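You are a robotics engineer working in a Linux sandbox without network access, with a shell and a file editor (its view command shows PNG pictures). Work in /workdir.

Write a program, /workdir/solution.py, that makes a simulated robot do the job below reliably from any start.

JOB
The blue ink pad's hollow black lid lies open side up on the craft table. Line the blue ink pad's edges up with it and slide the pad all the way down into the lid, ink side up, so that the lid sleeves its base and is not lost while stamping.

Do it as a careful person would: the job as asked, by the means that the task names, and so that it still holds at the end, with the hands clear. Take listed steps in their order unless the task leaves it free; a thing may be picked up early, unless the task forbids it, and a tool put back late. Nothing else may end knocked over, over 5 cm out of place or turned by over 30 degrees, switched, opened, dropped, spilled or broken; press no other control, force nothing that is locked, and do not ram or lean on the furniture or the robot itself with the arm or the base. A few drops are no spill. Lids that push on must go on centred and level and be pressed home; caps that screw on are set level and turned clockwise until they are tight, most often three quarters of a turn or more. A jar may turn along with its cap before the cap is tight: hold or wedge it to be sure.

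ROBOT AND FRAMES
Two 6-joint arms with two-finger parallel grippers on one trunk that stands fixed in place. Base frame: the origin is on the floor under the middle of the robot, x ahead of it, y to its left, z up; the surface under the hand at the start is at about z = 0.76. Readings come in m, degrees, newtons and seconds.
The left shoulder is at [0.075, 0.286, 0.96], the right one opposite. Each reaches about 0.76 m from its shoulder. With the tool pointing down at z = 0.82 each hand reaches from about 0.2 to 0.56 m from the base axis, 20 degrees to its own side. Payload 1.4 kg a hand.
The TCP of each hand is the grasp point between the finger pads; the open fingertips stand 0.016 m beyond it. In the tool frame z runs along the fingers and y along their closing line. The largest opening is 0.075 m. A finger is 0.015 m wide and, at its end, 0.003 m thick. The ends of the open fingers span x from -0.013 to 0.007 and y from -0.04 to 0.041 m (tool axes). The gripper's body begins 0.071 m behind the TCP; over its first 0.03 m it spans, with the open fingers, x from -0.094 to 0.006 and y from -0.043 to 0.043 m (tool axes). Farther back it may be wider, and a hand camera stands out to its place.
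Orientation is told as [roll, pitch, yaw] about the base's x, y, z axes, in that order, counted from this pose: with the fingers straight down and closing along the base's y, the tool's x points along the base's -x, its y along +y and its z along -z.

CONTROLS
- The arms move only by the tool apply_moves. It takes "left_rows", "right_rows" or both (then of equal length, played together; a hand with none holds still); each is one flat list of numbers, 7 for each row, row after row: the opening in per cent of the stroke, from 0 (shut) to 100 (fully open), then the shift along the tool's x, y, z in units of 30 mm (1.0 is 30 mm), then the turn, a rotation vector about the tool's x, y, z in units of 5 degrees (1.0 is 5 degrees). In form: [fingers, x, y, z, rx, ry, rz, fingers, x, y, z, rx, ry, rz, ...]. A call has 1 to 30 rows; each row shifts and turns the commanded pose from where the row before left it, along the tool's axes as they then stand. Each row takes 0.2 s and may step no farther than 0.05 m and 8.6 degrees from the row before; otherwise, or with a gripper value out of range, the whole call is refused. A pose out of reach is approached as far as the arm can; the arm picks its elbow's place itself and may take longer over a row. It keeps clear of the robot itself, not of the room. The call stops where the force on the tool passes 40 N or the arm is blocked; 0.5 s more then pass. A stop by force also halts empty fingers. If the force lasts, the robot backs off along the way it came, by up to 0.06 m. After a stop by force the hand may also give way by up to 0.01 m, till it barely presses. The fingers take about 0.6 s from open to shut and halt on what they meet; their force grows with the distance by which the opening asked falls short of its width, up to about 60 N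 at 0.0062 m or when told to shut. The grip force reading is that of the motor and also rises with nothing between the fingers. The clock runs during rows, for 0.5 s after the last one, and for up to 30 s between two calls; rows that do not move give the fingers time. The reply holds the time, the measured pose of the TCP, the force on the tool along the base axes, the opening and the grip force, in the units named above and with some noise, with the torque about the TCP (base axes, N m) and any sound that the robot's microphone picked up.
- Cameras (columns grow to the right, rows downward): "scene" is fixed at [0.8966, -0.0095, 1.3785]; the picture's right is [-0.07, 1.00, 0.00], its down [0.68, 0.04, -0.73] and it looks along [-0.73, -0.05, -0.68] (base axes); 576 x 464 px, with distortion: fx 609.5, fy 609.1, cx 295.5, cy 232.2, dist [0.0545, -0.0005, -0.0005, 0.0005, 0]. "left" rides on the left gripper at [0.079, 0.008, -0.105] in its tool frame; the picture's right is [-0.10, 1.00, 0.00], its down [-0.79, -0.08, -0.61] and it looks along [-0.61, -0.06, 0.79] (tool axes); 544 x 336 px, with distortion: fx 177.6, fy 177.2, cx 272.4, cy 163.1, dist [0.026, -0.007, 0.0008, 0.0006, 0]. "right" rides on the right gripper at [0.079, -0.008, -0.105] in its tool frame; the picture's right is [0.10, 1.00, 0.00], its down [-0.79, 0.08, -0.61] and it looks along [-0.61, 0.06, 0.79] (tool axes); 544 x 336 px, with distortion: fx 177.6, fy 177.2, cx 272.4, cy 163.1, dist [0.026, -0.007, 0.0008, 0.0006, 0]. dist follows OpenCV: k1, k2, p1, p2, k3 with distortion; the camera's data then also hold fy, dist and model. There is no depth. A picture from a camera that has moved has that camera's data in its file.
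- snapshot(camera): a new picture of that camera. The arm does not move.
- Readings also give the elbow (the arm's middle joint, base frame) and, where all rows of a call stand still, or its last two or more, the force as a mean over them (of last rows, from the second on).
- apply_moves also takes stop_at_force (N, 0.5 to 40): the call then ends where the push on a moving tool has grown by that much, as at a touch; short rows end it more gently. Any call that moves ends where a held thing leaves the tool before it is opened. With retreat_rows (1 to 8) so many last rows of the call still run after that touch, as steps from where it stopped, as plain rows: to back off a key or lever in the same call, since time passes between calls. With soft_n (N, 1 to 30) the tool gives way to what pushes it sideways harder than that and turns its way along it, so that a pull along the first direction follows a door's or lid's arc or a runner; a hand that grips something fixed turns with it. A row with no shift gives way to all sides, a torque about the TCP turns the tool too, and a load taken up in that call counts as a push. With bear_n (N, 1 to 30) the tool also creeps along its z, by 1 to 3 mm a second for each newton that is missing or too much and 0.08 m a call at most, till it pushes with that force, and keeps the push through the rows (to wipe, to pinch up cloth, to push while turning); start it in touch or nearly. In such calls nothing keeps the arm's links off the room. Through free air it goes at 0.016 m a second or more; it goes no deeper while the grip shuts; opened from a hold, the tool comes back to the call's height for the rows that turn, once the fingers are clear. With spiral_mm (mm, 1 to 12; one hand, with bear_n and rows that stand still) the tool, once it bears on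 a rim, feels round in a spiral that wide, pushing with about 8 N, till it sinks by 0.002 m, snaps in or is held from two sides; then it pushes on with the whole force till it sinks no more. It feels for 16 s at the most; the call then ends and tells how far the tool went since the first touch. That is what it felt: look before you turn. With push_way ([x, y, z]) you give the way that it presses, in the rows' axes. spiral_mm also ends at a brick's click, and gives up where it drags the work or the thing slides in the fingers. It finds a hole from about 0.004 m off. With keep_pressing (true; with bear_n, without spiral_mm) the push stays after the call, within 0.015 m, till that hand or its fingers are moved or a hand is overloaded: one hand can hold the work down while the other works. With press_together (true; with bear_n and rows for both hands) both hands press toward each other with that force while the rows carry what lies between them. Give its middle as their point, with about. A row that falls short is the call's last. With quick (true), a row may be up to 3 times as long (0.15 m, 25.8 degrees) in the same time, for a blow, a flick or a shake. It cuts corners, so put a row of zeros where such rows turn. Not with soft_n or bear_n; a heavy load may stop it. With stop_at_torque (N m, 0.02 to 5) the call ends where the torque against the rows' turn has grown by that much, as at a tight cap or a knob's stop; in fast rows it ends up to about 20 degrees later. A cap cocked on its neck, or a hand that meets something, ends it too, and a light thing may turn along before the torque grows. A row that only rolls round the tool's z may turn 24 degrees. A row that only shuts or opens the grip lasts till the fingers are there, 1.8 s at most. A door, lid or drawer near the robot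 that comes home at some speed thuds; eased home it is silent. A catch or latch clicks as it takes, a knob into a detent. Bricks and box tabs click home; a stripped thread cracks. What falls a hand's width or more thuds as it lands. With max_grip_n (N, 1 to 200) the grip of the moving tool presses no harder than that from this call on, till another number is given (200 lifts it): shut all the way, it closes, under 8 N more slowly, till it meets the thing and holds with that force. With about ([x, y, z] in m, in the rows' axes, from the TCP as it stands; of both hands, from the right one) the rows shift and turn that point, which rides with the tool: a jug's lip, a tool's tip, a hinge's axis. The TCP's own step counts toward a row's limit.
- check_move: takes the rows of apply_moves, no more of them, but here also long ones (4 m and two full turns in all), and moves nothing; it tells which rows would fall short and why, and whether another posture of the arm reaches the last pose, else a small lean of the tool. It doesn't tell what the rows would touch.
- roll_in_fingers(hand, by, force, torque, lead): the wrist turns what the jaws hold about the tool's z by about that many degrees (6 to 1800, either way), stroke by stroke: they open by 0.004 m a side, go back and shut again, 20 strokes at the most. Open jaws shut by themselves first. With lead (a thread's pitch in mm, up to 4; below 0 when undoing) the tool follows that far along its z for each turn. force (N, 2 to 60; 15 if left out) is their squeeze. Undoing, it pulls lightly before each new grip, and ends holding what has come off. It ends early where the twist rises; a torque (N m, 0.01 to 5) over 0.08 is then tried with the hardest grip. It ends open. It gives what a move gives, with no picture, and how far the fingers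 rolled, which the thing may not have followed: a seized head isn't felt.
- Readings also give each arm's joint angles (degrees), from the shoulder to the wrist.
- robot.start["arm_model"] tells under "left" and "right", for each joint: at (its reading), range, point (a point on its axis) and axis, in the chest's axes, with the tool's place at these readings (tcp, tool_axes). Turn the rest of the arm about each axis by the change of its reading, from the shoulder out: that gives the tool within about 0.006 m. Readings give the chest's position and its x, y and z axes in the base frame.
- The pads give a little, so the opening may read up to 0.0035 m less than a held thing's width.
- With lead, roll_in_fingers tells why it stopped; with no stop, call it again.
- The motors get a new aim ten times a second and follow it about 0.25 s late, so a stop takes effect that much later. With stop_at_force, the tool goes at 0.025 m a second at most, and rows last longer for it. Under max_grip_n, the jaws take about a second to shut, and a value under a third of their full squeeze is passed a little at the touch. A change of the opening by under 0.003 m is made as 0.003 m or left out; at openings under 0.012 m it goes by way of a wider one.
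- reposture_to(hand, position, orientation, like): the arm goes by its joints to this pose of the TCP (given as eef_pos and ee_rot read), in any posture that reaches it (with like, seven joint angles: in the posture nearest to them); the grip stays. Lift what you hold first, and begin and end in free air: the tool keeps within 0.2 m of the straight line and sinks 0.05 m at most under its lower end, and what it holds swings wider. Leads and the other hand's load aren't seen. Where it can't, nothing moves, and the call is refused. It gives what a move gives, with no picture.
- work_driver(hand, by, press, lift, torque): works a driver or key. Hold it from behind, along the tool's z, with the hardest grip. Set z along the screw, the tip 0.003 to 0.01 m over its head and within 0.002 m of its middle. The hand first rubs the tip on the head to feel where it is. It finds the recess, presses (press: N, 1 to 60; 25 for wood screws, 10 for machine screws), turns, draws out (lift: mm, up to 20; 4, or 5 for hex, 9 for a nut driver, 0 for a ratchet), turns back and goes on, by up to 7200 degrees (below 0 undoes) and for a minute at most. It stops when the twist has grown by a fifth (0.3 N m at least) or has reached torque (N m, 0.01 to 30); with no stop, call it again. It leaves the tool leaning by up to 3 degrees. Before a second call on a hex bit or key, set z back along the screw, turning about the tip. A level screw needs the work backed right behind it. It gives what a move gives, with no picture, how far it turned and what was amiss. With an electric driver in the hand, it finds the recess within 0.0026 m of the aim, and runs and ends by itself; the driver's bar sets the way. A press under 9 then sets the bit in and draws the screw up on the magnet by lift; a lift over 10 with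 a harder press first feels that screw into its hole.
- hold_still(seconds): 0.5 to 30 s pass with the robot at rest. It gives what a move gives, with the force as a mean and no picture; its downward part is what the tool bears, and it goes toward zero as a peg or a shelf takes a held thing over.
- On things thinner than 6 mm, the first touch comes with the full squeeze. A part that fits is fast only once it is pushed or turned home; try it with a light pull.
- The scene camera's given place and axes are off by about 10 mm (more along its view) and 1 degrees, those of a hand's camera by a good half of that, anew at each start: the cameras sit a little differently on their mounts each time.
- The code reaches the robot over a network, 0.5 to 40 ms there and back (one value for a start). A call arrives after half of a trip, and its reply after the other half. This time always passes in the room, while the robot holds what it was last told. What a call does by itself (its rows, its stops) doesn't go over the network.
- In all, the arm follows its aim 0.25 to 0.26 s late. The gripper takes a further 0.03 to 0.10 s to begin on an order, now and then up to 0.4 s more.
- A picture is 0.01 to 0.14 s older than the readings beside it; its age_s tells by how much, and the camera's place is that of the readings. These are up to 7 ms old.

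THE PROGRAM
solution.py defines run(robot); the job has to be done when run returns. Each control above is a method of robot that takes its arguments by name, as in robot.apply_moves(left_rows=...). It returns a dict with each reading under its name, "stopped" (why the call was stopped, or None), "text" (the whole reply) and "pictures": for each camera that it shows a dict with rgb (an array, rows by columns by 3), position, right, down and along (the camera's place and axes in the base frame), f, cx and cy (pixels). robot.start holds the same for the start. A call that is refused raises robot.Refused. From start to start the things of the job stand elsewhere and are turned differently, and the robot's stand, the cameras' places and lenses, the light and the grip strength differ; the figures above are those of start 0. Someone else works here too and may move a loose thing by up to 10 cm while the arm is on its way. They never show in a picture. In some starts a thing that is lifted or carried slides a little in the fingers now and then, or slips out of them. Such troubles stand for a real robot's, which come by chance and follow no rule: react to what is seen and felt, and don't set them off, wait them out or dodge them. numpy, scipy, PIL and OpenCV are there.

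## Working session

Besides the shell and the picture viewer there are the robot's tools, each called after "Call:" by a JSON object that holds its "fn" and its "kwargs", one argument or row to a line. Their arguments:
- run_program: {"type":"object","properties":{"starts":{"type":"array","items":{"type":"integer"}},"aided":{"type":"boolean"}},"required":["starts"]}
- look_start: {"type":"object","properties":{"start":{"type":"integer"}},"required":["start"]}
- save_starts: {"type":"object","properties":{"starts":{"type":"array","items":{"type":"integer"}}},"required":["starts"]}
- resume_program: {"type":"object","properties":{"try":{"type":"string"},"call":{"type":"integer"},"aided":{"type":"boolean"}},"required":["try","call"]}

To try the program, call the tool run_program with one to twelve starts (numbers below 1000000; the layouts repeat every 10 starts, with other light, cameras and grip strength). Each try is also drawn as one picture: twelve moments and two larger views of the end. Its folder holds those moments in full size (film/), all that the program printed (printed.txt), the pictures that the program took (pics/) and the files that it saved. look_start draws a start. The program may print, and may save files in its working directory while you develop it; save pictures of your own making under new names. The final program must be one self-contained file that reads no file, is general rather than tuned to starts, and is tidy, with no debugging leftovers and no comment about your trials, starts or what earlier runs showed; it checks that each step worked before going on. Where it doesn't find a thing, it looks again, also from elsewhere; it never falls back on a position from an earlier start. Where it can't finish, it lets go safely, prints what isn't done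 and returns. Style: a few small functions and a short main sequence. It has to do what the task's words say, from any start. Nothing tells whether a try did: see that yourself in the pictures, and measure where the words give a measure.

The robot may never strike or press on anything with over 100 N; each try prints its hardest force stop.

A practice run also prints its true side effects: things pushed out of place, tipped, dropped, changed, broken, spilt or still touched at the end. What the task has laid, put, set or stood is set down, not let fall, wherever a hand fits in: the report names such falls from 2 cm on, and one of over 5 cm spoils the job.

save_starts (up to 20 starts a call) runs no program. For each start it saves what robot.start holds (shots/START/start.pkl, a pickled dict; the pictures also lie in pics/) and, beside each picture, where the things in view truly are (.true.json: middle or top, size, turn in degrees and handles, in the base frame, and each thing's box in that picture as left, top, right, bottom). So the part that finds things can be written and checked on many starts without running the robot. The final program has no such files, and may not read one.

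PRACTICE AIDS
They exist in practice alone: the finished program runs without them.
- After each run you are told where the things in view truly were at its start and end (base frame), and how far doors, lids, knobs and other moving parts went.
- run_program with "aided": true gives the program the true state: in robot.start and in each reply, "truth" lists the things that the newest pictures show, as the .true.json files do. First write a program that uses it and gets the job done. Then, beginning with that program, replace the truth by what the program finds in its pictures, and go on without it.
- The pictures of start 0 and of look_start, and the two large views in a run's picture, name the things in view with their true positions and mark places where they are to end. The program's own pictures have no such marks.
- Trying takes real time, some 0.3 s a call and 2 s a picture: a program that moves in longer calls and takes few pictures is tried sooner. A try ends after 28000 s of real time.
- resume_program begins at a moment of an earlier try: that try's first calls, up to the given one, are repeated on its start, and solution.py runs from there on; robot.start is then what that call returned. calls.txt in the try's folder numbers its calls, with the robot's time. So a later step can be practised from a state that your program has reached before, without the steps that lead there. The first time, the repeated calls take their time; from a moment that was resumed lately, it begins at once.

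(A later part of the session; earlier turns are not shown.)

Call:
{"fn": "run_program", "kwargs": {
  "starts": [16],
  "aided": true
}}

```text
start 16: the program ran to its end; ended at 64 s after 58 calls; force stops 0; side effects: none; picture: runs/004_start16/film.png
truly, at the start (base frame, m): ink pad middle [0.375, -0.007, 0.767], turned -135.0 degrees; ink pad lid middle [0.495, 0.085, 0.765], turned -105.0 degrees; bottom-edge tape strip middle [0.325, -0.424, 0.764], turned -121.0 degrees; white wax crayon middle [0.382, -0.446, 0.768], turned 48.0 degrees; right-edge tape strip middle [0.357, -0.508, 0.764], turned 149.0 degrees; crimson paint pan middle [0.205, -0.535, 0.766], turned -146.0 degrees; large craft mat middle [0.375, -0.464, 0.761], turned -133.0 degrees; watercolour card middle [0.384, -0.46, 0.764], turned -121.0 degrees; small craft mat middle [0.385, -0.462, 0.762], turned -121.0 degrees; teal paint pan middle [0.224, -0.564, 0.766], turned -146.0 degrees; dark violet paint pan middle [0.188, -0.546, 0.766], turned -146.0 degrees; ochre paint pan middle [0.207, -0.575, 0.766], turned -146.0 degrees; mixing flap middle [0.139, -0.522, 0.771], turned to 180.0 degrees (shut 0.0, open 180.0); left-edge tape strip middle [0.414, -0.414, 0.764], turned 149.0 degrees; orange pan of yellow paint middle [0.172, -0.557, 0.766], turned -146.0 degrees; blue paint pan middle [0.192, -0.585, 0.766], turned -146.0 degrees
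truly, at the end (base frame, m): ink pad middle [0.375, -0.007, 0.767], turned -135.0 degrees; ink pad lid middle [0.495, 0.085, 0.765], turned -105.0 degrees; bottom-edge tape strip middle [0.325, -0.424, 0.764], turned -121.0 degrees; white wax crayon middle [0.382, -0.446, 0.768], turned 48.0 degrees; large craft mat middle [0.375, -0.464, 0.761], turned -133.0 degrees; watercolour card middle [0.384, -0.46, 0.764], turned -121.0 degrees; right-edge tape strip middle [0.357, -0.508, 0.764], turned 149.0 degrees; small craft mat middle [0.385, -0.462, 0.762], turned -121.0 degrees; crimson paint pan middle [0.205, -0.535, 0.766], turned -146.0 degrees; left-edge tape strip middle [0.414, -0.414, 0.764], turned 149.0 degrees; teal paint pan middle [0.224, -0.564, 0.766], turned -146.0 degrees; dark violet paint pan middle [0.188, -0.546, 0.766], turned -146.0 degrees; mixing flap middle [0.139, -0.522, 0.771], turned to 180.0 degrees (shut 0.0, open 180.0); ochre paint pan middle [0.207, -0.575, 0.766], turned -146.0 degrees; blue paint pan middle [0.192, -0.585, 0.766], turned -146.0 degrees; top-edge tape strip middle [0.443, -0.496, 0.764], turned -121.0 degrees
truly, parts that move: mixing flap turns from 0 (shut) to 180 (open) degrees: 180 at the start, 180 to 180 on the way, 180 at the end
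.5 cmd [ 0.375 -0.007  0.82 ] err mm [ 2.  -1.8  6. ] deg [-0.8 -0.5  0. ] F [-1.0, 1.1, 2.1] w 0.0751 0.0 None []
[38.5, 44.1, 0.0, 79.0, 56.0, 89.7, 83.5]
z- t 32.2 cmd [ 0.375 -0.007  0.819] err mm [ 1.8 -1.1  5.8] deg [-0.8 -0.5  0. ] F [0.3, -0.8, 0.8] w 0.0751 0.1 None []
[38.4, 44.1, 0.0, 79.3, 55.8, 89.7, 83.5]
z- t 32.9 cmd [ 0.375 -0.007  0.818] err mm [ 0.5 -1.   4.5] deg [-0.7 -0.4  0. ] F [0.2, -0.1, 1.3] w 0.0751 0.1 None []
[38.5, 44.1, 0.0, 79.7, 55.4, 89.7, 83.5]
z- t 33.7 cmd [ 0.375 -0.007  0.817] err mm [ 0.5 -0.7  4.9] deg [-0.6 -0.3  0. ] F [-1.4, 0.8, 0.3] w 0.0751 0.0 None []
[38.5, 44.3, 0.0, 79.7, 55.4, 89.7, 83.5]
up t 35.4 cmd [ 0.375 -0.007  0.827] err mm [-1.1  0.5 -2.4] deg [-0.2  0.2 -0. ] F [-1.4, 2.2, -0.4] w 0.0751 0.0 None []
down t 38.1 cmd [ 0.375 -0.007  0.817] err mm [ 1.4 -1.3  5.9] deg [-0.7 -0.4  0. ] F [-0.5, -0.3, 1.4] w 0.0751 0.0 None []
up t 39.9 cmd [ 0.375 -0.007  0.827] err mm [-1.8  0.7 -3.2] deg [-0.1  0.4 -0. ] F [-1.5, 1.3, -0.7] w 0.0751 0.1 None []
down t 42.6 cmd [ 0.375 -0.007  0.817] err mm [ 1.8 -1.6  6.1] deg [-0.7 -0.4  0. ] F [-0.1, 0.9, 1.8] w 0.0751 0.0 None []
up t 44.3 cmd [ 0.375 -0.007  0.827] err mm [ 0.  -0.1 -1.3] deg [-0.2  0.1  0. ] F [-3.0, 1.6, -1.3] w 0.0751 0.0 None []
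down t 47.1 cmd [ 0.375 -0.007  0.817] err mm [ 1.3 -1.4  5.9] deg [-0.6 -0.4  0. ] F [0.6, 0.3, 1.2] w 0.0751 0.1 None []
up t 48.8 cmd [ 0.375 -0.007  0.827] err mm [-2.3  1.6 -3.5] deg [ 0.1  0.5 -0. ] F [-1.9, 1.8, -1.9] w 0.0751 0.0 None []
down t 51.5 cmd [ 0.375 -0.007  0.817] err mm [ 0.4 -0.9  6. ] deg [-0.5 -0.2  0. ] F [-0.7, 0.2, 1.4] w 0.0751 0.2 None []
 t 52.9 cmd [ 0.5  -0.06  0.85] err mm [-50.   18.8 -11. ] deg [-0.4 -0.1  0.1] F [-5.7, 3.8, 0.5] w 0.0751 0.0 None []
grip t 54.4 cmd [ 0.5  -0.06  0.85] err mm [-48.   17.4  -8.3] deg [-0.8 -0.6  0.1] F [-2.7, 1.9, 0.5] w 0.0751 0.1 None []
grip t 56.6 cmd [ 0.5  -0.06  0.85] err mm [-44.4  15.   -7.3] deg [-1.4 -1.4  0.1] F [0.1, 0.0, -0.2] w 0.0531 0.0 None []
grip t 58.3 cmd [ 0.5  -0.06  0.85] err mm [-44.4  15.   -7.4] deg [-1.4 -1.4  0.1] F [0.3, -0.9, -1.1] w 0.0299 0.0 None []
grip t 60.1 cmd [ 0.5  -0.06  0.85] err mm [-44.4  15.2  -7.5] deg [-1.3 -1.3  0.1] F [0.2, -0.8, 0.4] w 0.0151 0.1 None []
grip t 62.0 cmd [ 0.5  -0.06  0.85] err mm [-48.1  18.  -13. ] deg [-0.6 -0.3  0.1] F [-2.9, 2.0, -0.7] w 0.0751 0.1 None []
 t 63.8 cmd [0.4   0.075 0.85 ] err mm [-50.2  18.4 -15.3] deg [-0.   0.6  0.2] F [3.7, -2.8, -0.1] w 0.0751 0.1 None []
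```

```bash
cd /workdir; cut -c1-170 runs/004_start16/printed.txt
```

```text
park t 0.8 cmd [ 0.28 -0.42  1.  ] err mm [ 0.2 -1.6 -5. ] deg [ 0.1  0.5 -0. ] F [1.4, -2.4, -0.5] w 0.0751 0.1 None []
above t 2.9 cmd [ 0.375 -0.007  0.887] err mm [0.  1.  2.3] deg [-0.4 -0.1 -0.1] F [3.4, -2.5, 1.0] w 0.0751 0.0 None []
pad t 4.0 cmd [ 0.375 -0.007  0.827] err mm [ 1.1 -0.9  5.8] deg [-0.8 -0.5  0. ] F [0.7, -0.2, 2.0] w 0.0751 0.1 None []
hold [ 1.  -0.8  5.7] [38.5, 43.3, 0.0, 78.8, 57.0, 89.7, 83.5] [0.3, 0.0, 1.4]
hold [ 0.9 -0.8  5.7] [38.5, 43.3, 0.0, 78.9, 57.0, 89.7, 83.5] [1.0, 0.6, 1.6]
hold [ 0.9 -0.8  5.6] [38.5, 43.3, 0.0, 78.9, 57.0, 89.7, 83.5] [1.0, 0.1, 2.0]
hold [ 0.8 -0.8  5.5] [38.5, 43.3, 0.0, 78.9, 57.0, 89.7, 83.5] [1.0, 1.1, 0.5]
hold [ 0.8 -0.8  5.5] [38.5, 43.3, 0.0, 78.9, 57.0, 89.7, 83.5] [0.4, -0.3, 0.9]
zero t 9.8 cmd [ 0.375 -0.007  0.827] err mm [ 0.7 -0.8  5.4] deg [-0.7 -0.4  0. ] F [-0.4, 0.7, 2.1] w 0.0751 0.0 None []
[38.5, 43.3, 0.0, 78.9, 57.0, 89.7, 83.5]
zero t 10.6 cmd [ 0.375 -0.007  0.827] err mm [ 0.7 -0.8  5.4] deg [-0.7 -0.4  0. ] F [0.6, -0.7, 1.7] w 0.0751 0.0 None []
[38.5, 43.3, 0.0, 78.9, 57.0, 89.7, 83.5]
zero t 11.3 cmd [ 0.375 -0.007  0.827] err mm [ 0.7 -0.7  5.3] deg [-0.7 -0.4  0. ] F [-0.1, 0.0, 0.4] w 0.0751 0.0 None []
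[38.5, 43.3, 0.0, 78.9, 57.0, 89.7, 83.5]
zero t 12.0 cmd [ 0.375 -0.007  0.827] err mm [ 0.6 -0.7  5.3] deg [-0.7 -0.4  0. ] F [-0.1, 1.0, 2.3] w 0.0751 0.0 None []
[38.5, 43.3, 0.0, 78.9, 57.0, 89.7, 83.5]
zero t 12.8 cmd [ 0.375 -0.007  0.827] err mm [ 0.5 -0.7  5.3] deg [-0.7 -0.4  0. ] F [-0.3, -0.8, 1.0] w 0.0751 0.0 None []
[38.5, 43.3, 0.0, 78.9, 57.0, 89.7, 83.5]
tiny t 13.5 cmd [ 0.3751 -0.007   0.827 ] err mm [ 0.3 -0.6  5. ] deg [-0.6 -0.4  0. ] F [-1.7, 2.1, 1.2] w 0.0751 0.1 None []
[38.5, 43.4, 0.0, 78.9, 57.0, 89.7, 83.5]
tiny t 14.2 cmd [ 0.375 -0.007  0.827] err mm [ 0.7 -0.3  5. ] deg [-0.6 -0.4  0. ] F [-1.7, 1.8, 0.9] w 0.0751 0.1 None []
[38.5, 43.3, 0.0, 78.9, 57.0, 89.7, 83.5]
tiny t 14.9 cmd [ 0.3751 -0.007   0.827 ] err mm [ 0.5 -0.3  5. ] deg [-0.6 -0.4  0. ] F [-1.5, 2.0, 0.2] w 0.0751 0.1 None []
[38.5, 43.4, 0.0, 78.9, 57.0, 89.7, 83.5]
tiny t 15.7 cmd [ 0.375 -0.007  0.827] err mm [ 0.6 -0.3  5. ] deg [-0.6 -0.4  0. ] F [-2.7, 2.1, 0.6] w 0.0751 0.1 None []
[38.5, 43.4, 0.0, 78.9, 57.0, 89.7, 83.5]
tiny t 16.4 cmd [ 0.3751 -0.007   0.827 ] err mm [ 0.7 -0.2  4.9] deg [-0.6 -0.4  0. ] F [-1.9, 1.0, 0.5] w 0.0751 0.0 None []
[38.4, 43.4, 0.0, 78.9, 57.0, 89.7, 83.5]
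tiny t 17.1 cmd [ 0.375 -0.007  0.827] err mm [ 0.8 -0.2  4.9] deg [-0.6 -0.4  0. ] F [-1.9, 1.0, 0.9] w 0.0751 0.1 None []
[38.4, 43.4, 0.0, 78.9, 57.0, 89.7, 83.5]
tiny+rest t 18.7 cmd [ 0.3751 -0.007   0.827 ] err mm [ 0.7 -0.2  4.8] deg [-0.6 -0.4  0. ] F [-0.7, 1.0, 0.1] w 0.0751 0.0 None []
[38.4, 43.4, 0.0, 78.9, 57.0, 89.7, 83.5]
tiny+rest t 20.2 cmd [ 0.375 -0.007  0.827] err mm [ 0.7 -0.2  4.8] deg [-0.6 -0.4  0. ] F [-1.0, 0.5, 0.3] w 0.0751 0.1 None []
[38.4, 43.4, 0.0, 78.9, 57.0, 89.7, 83.5]
tiny+rest t 21.7 cmd [ 0.3751 -0.007   0.827 ] err mm [ 0.6 -0.4  4.7] deg [-0.6 -0.4  0. ] F [-0.6, 1.6, 0.7] w 0.0751 0.1 None []
[38.4, 43.4, 0.0, 78.9, 57.0, 89.7, 83.5]
tiny+rest t 23.3 cmd [ 0.375 -0.007  0.827] err mm [ 0.7 -0.3  4.7] deg [-0.6 -0.4  0. ] F [-2.0, 1.0, -0.2] w 0.0751 0.1 None []
[38.4, 43.4, 0.0, 78.9, 57.0, 89.7, 83.5]
tiny+rest t 24.8 cmd [ 0.3751 -0.007   0.827 ] err mm [ 0.6 -0.3  4.6] deg [-0.6 -0.4  0. ] F [-0.6, 0.9, 1.5] w 0.0751 0.1 None []
[38.4, 43.4, 0.0, 78.9, 57.0, 89.7, 83.5]
tiny+rest t 26.3 cmd [ 0.375 -0.007  0.827] err mm [ 0.4 -0.6  4.6] deg [-0.6 -0.4  0. ] F [-1.6, 1.0, 0.9] w 0.0751 0.0 None []
[38.5, 43.4, 0.0, 78.9, 57.0, 89.7, 83.5]
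z- t 27.1 cmd [ 0.375 -0.007  0.826] err mm [ 0.3 -0.9  5.4] deg [-0.6 -0.4  0. ] F [-2.6, 2.3, 0.8] w 0.0751 0.0 None []
[38.5, 43.4, 0.0, 78.9, 57.0, 89.7, 83.5]
z- t 27.8 cmd [ 0.375 -0.007  0.825] err mm [ 0.9 -0.7  6.4] deg [-0.7 -0.4  0. ] F [-1.1, 1.6, 1.3] w 0.0751 0.1 None []
[38.5, 43.4, 0.0, 78.9, 56.9, 89.7, 83.5]
z- t 28.5 cmd [ 0.375 -0.007  0.824] err mm [ 1.2 -0.6  5.9] deg [-0.6 -0.4  0. ] F [-2.2, 0.9, 1.4] w 0.0751 0.1 None []
[38.4, 43.6, 0.0, 78.9, 56.8, 89.7, 83.5]
z- t 29.3 cmd [ 0.375 -0.007  0.823] err mm [ 1.4 -1.4  5.6] deg [-0.7 -0.4  0. ] F [-1.2, 0.8, 1.7] w 0.0751 0.1 None []
[38.5, 43.8, 0.0, 78.9, 56.5, 89.7, 83.5]
z- t 30.0 cmd [ 0.375 -0.007  0.822] err mm [ 1.9 -1.4  6.3] deg [-0.8 -0.6  0. ] F [0.0, 0.2, 1.1] w 0.0751 0.1 None []
[38.5, 43.8, 0.0, 79.0, 56.3, 89.7, 83.5]
z- t 30.7 cmd [ 0.375 -0.007  0.821] err mm [ 2.3 -1.1  6.2] deg [-0.8 -0.5  0.1] F [-0.5, -0.2, 1.1] w 0.0751 0.1 None []
[38.4, 43.9, 0.0, 79.0, 56.1, 89.7, 83.5]
z- t 31.5 cmd [ 0.375 -0.007  0.82 ] err mm [ 2.  -1.8  6. ] deg [-0.8 -0.5  0. ] F [-1.0, 1.1, 2.1] w 0.0751 0.0 None []
[38.5, 44.1, 0.0, 79.0, 56.0, 89.7, 83.5]
z- t 32.2 cmd [ 0.375 -0.007  0.819] err mm [ 1.8 -1.1  5.8] deg [-0.8 -0.5  0. ] F [0.3, -0.8, 0.8] w 0.0751 0.1 None []
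[38.4, 44.1, 0.0, 79.3, 55.8, 89.7, 83.5]
z- t 32.9 cmd [ 0.375 -0.007  0.818] err mm [ 0.5 -1.   4.5] deg [-0.7 -0.4  0. ] F [0.2, -0.1, 1.3] w 0.0751 0.1 None []
[38.5, 44.1, 0.0, 79.7, 55.4, 89.7, 83.5]
z- t 33.7 cmd [ 0.375 -0.007  0.817] err mm [ 0.5 -0.7  4.9] deg [-0.6 -0.3  0. ] F [-1.4, 0.8, 0.3] w 0.0751 0.0 None []
[38.5, 44.3, 0.0, 79.7, 55.4, 89.7, 83.5]
up t 35.4 cmd [ 0.375 -0.007  0.827] err mm [-1.1  0.5 -2.4] deg [-0.2  0.2 -0. ] F [-1.4, 2.2, -0.4] w 0.0751 0.0 None []
down t 38.1 cmd [ 0.375 -0.007  0.817] err mm [ 1.4 -1.3  5.9] deg [-0.7 -0.4  0. ] F [-0.5, -0.3, 1.4] w 0.0751 0.0 None []
up t 39.9 cmd [ 0.375 -0.007  0.827] err mm [-1.8  0.7 -3.2] deg [-0.1  0.4 -0. ] F [-1.5, 1.3, -0.7] w 0.0751 0.1 None []
down t 42.6 cmd [ 0.375 -0.007  0.817] err mm [ 1.8 -1.6  6.1] deg [-0.7 -0.4  0. ] F [-0.1, 0.9, 1.8] w 0.0751 0.0 None []
up t 44.3 cmd [ 0.375 -0.007  0.827] err mm [ 0.  -0.1 -1.3] deg [-0.2  0.1  0. ] F [-3.0, 1.6, -1.3] w 0.0751 0.0 None []
down t 47.1 cmd [ 0.375 -0.007  0.817] err mm [ 1.3 -1.4  5.9] deg [-0.6 -0.4  0. ] F [0.6, 0.3, 1.2] w 0.0751 0.1 None []
up t 48.8 cmd [ 0.375 -0.007  0.827] err mm [-2.3  1.6 -3.5] deg [ 0.1  0.5 -0. ] F [-1.9, 1.8, -1.9] w 0.0751 0.0 None []
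down t 51.5 cmd [ 0.375 -0.007  0.817] err mm [ 0.4 -0.9  6. ] deg [-0.5 -0.2  0. ] F [-0.7, 0.2, 1.4] w 0.0751 0.2 None []
 t 52.9 cmd [ 0.5  -0.06  0.85] err mm [-50.   18.8 -11. ] deg [-0.4 -0.1  0.1] F [-5.7, 3.8, 0.5] w 0.0751 0.0 None []
grip t 54.4 cmd [ 0.5  -0.06  0.85] err mm [-48.   17.4  -8.3] deg [-0.8 -0.6  0.1] F [-2.7, 1.9, 0.5] w 0.0751 0.1 None []
grip t 56.6 cmd [ 0.5  -0.06  0.85] err mm [-44.4  15.   -7.3] deg [-1.4 -1.4  0.1] F [0.1, 0.0, -0.2] w 0.0531 0.0 None []
grip t 58.3 cmd [ 0.5  -0.06  0.85] err mm [-44.4  15.   -7.4] deg [-1.4 -1.4  0.1] F [0.3, -0.9, -1.1] w 0.0299 0.0 None []
grip t 60.1 cmd [ 0.5  -0.06  0.85] err mm [-44.4  15.2  -7.5] deg [-1.3 -1.3  0.1] F [0.2, -0.8, 0.4] w 0.0151 0.1 None []
grip t 62.0 cmd [ 0.5  -0.06  0.85] err mm [-48.1  18.  -13. ] deg [-0.6 -0.3  0.1] F [-2.9, 2.0, -0.7] w 0.0751 0.1 None []
 t 63.8 cmd [0.4   0.075 0.85 ] err mm [-50.2  18.4 -15.3] deg [-0.   0.6  0.2] F [3.7, -2.8, -0.1] w 0.0751 0.1 None []
```

View /workdir/v.png

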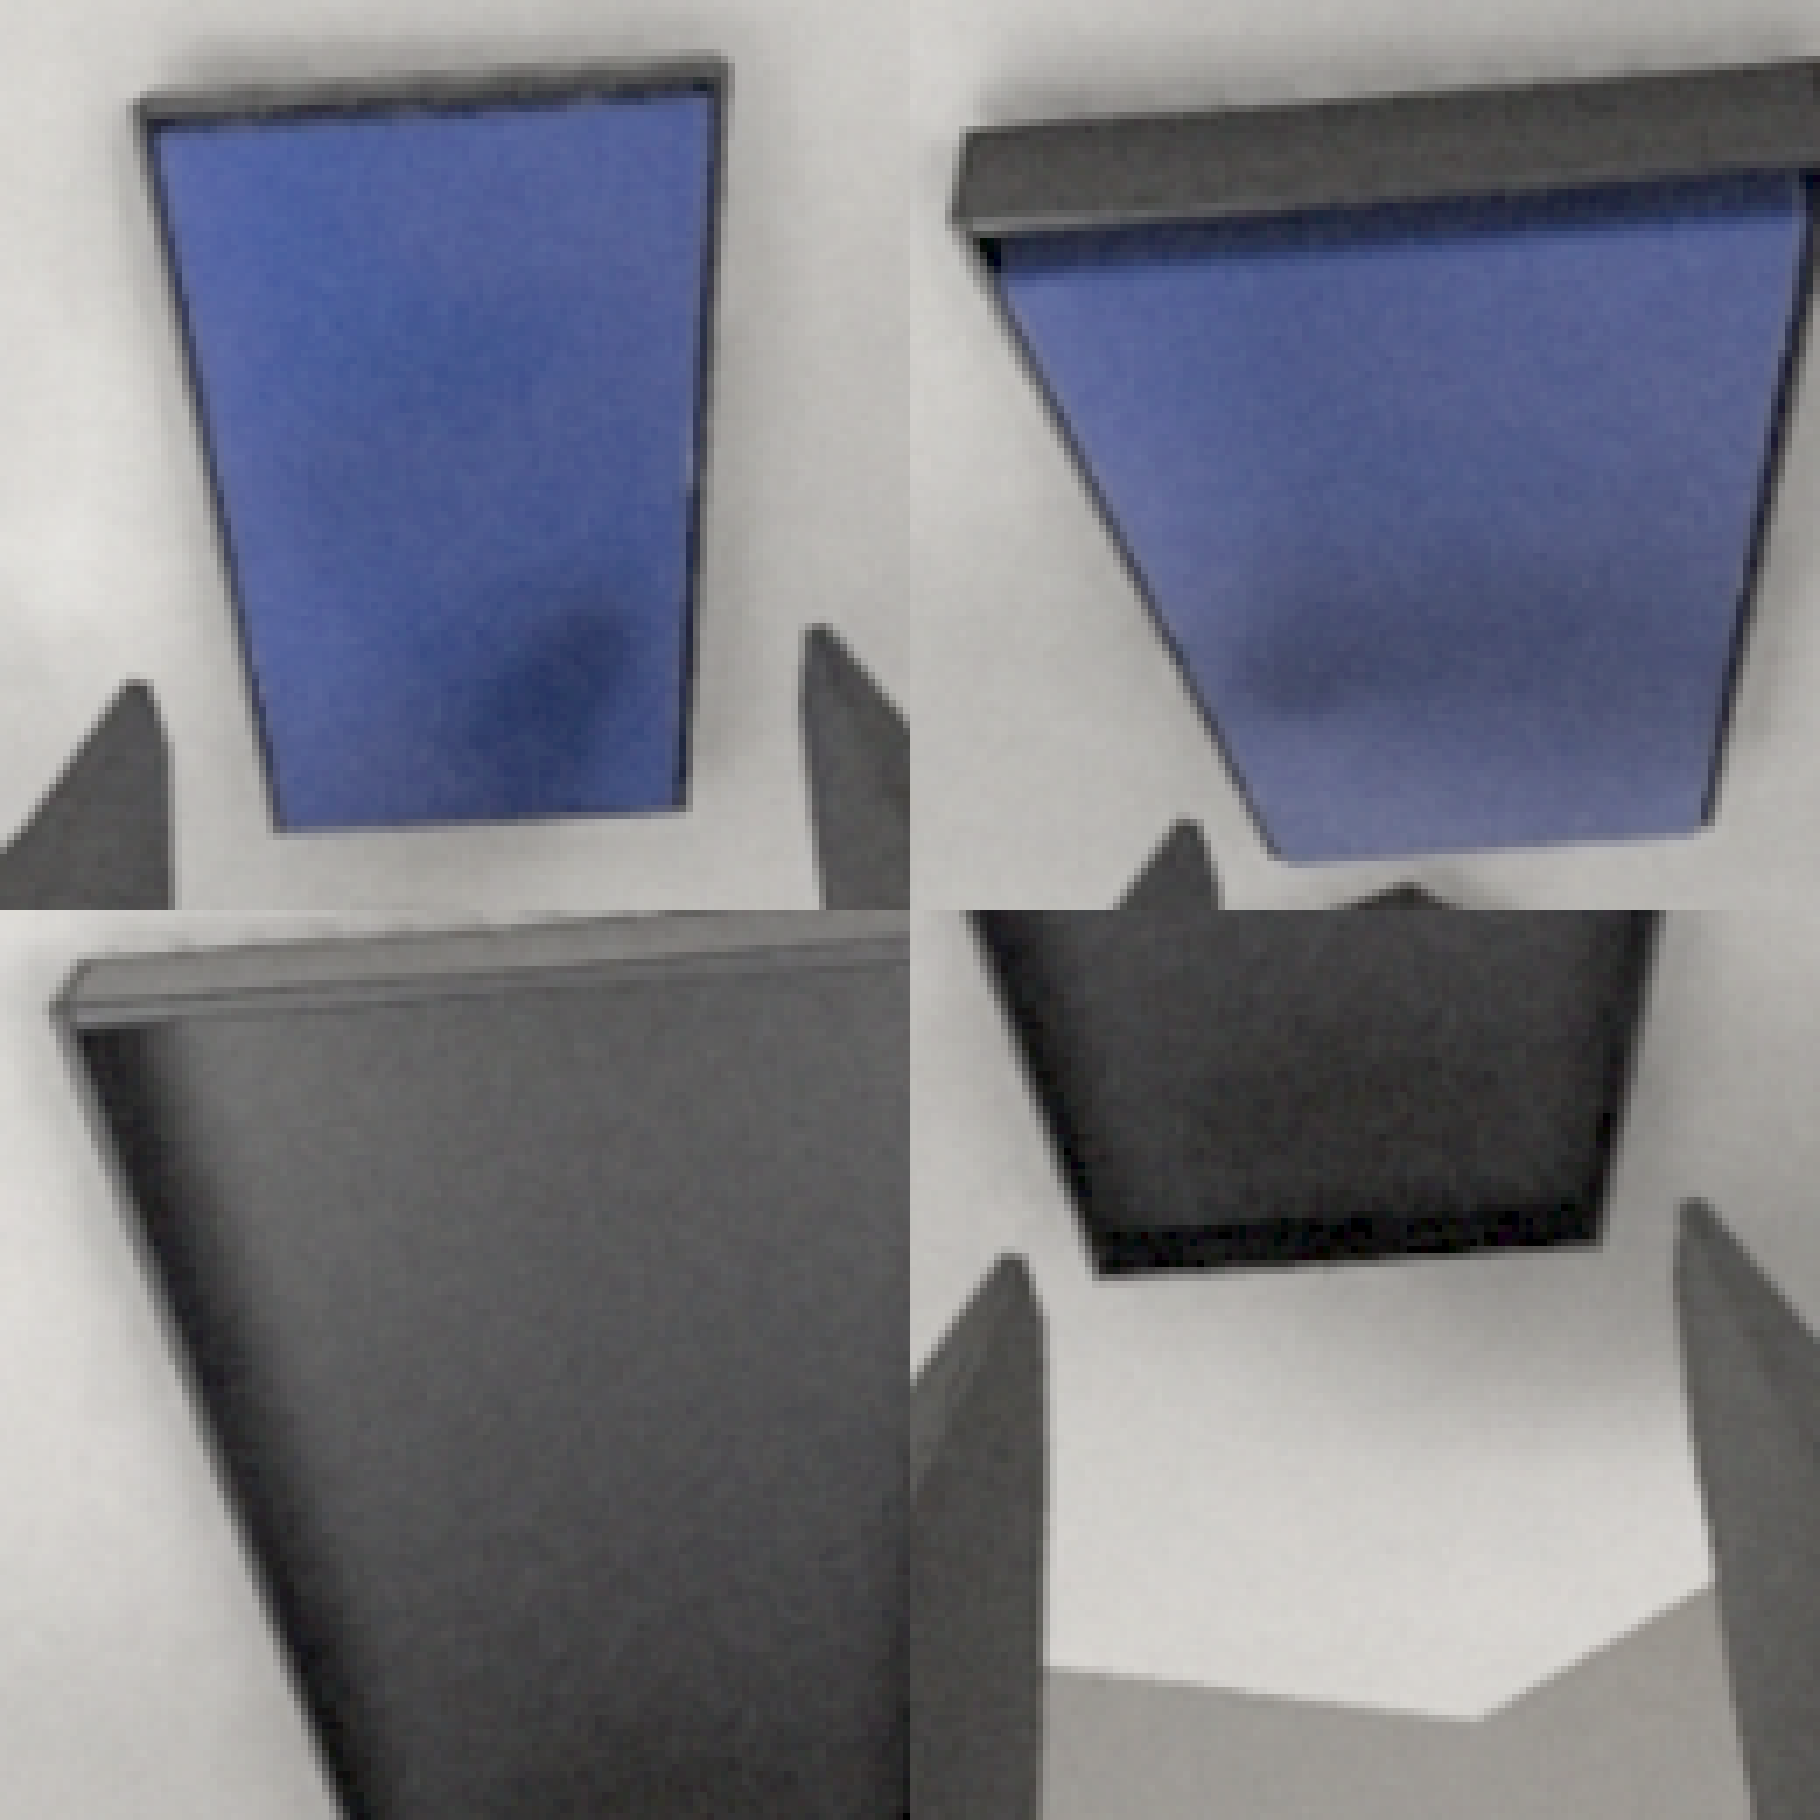

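```bash
cd /workdir/runs/004_start16/pics; ls; python3 -c "
import cv2,numpy as np,glob
fs=sorted(glob.glob('*left.png'))[1:]
ims=[cv2.resize((255*(cv2.imread(f)[120:220,180:360]/255.)**0.6).astype(np.uint8),None,fx=5,fy=5,interpolation=cv2.INTER_CUBIC) for f in fs]
cv2.imwrite('/workdir/v.png',np.vstack([np.hstack(ims[k:k+2]) for k in(0,2,4)]))"
```

```text
000_left.json
000_left.png
000_right.json
000_right.png
000_scene.json
000_scene.png
002_scene.json
002_scene.png
003_scene.json
003_scene.png
057_left.json
057_left.png
060_left.json
060_left.png
062_left.json
062_left.png
064_left.json
064_left.png
067_left.json
067_left.png
069_left.json
069_left.png
```

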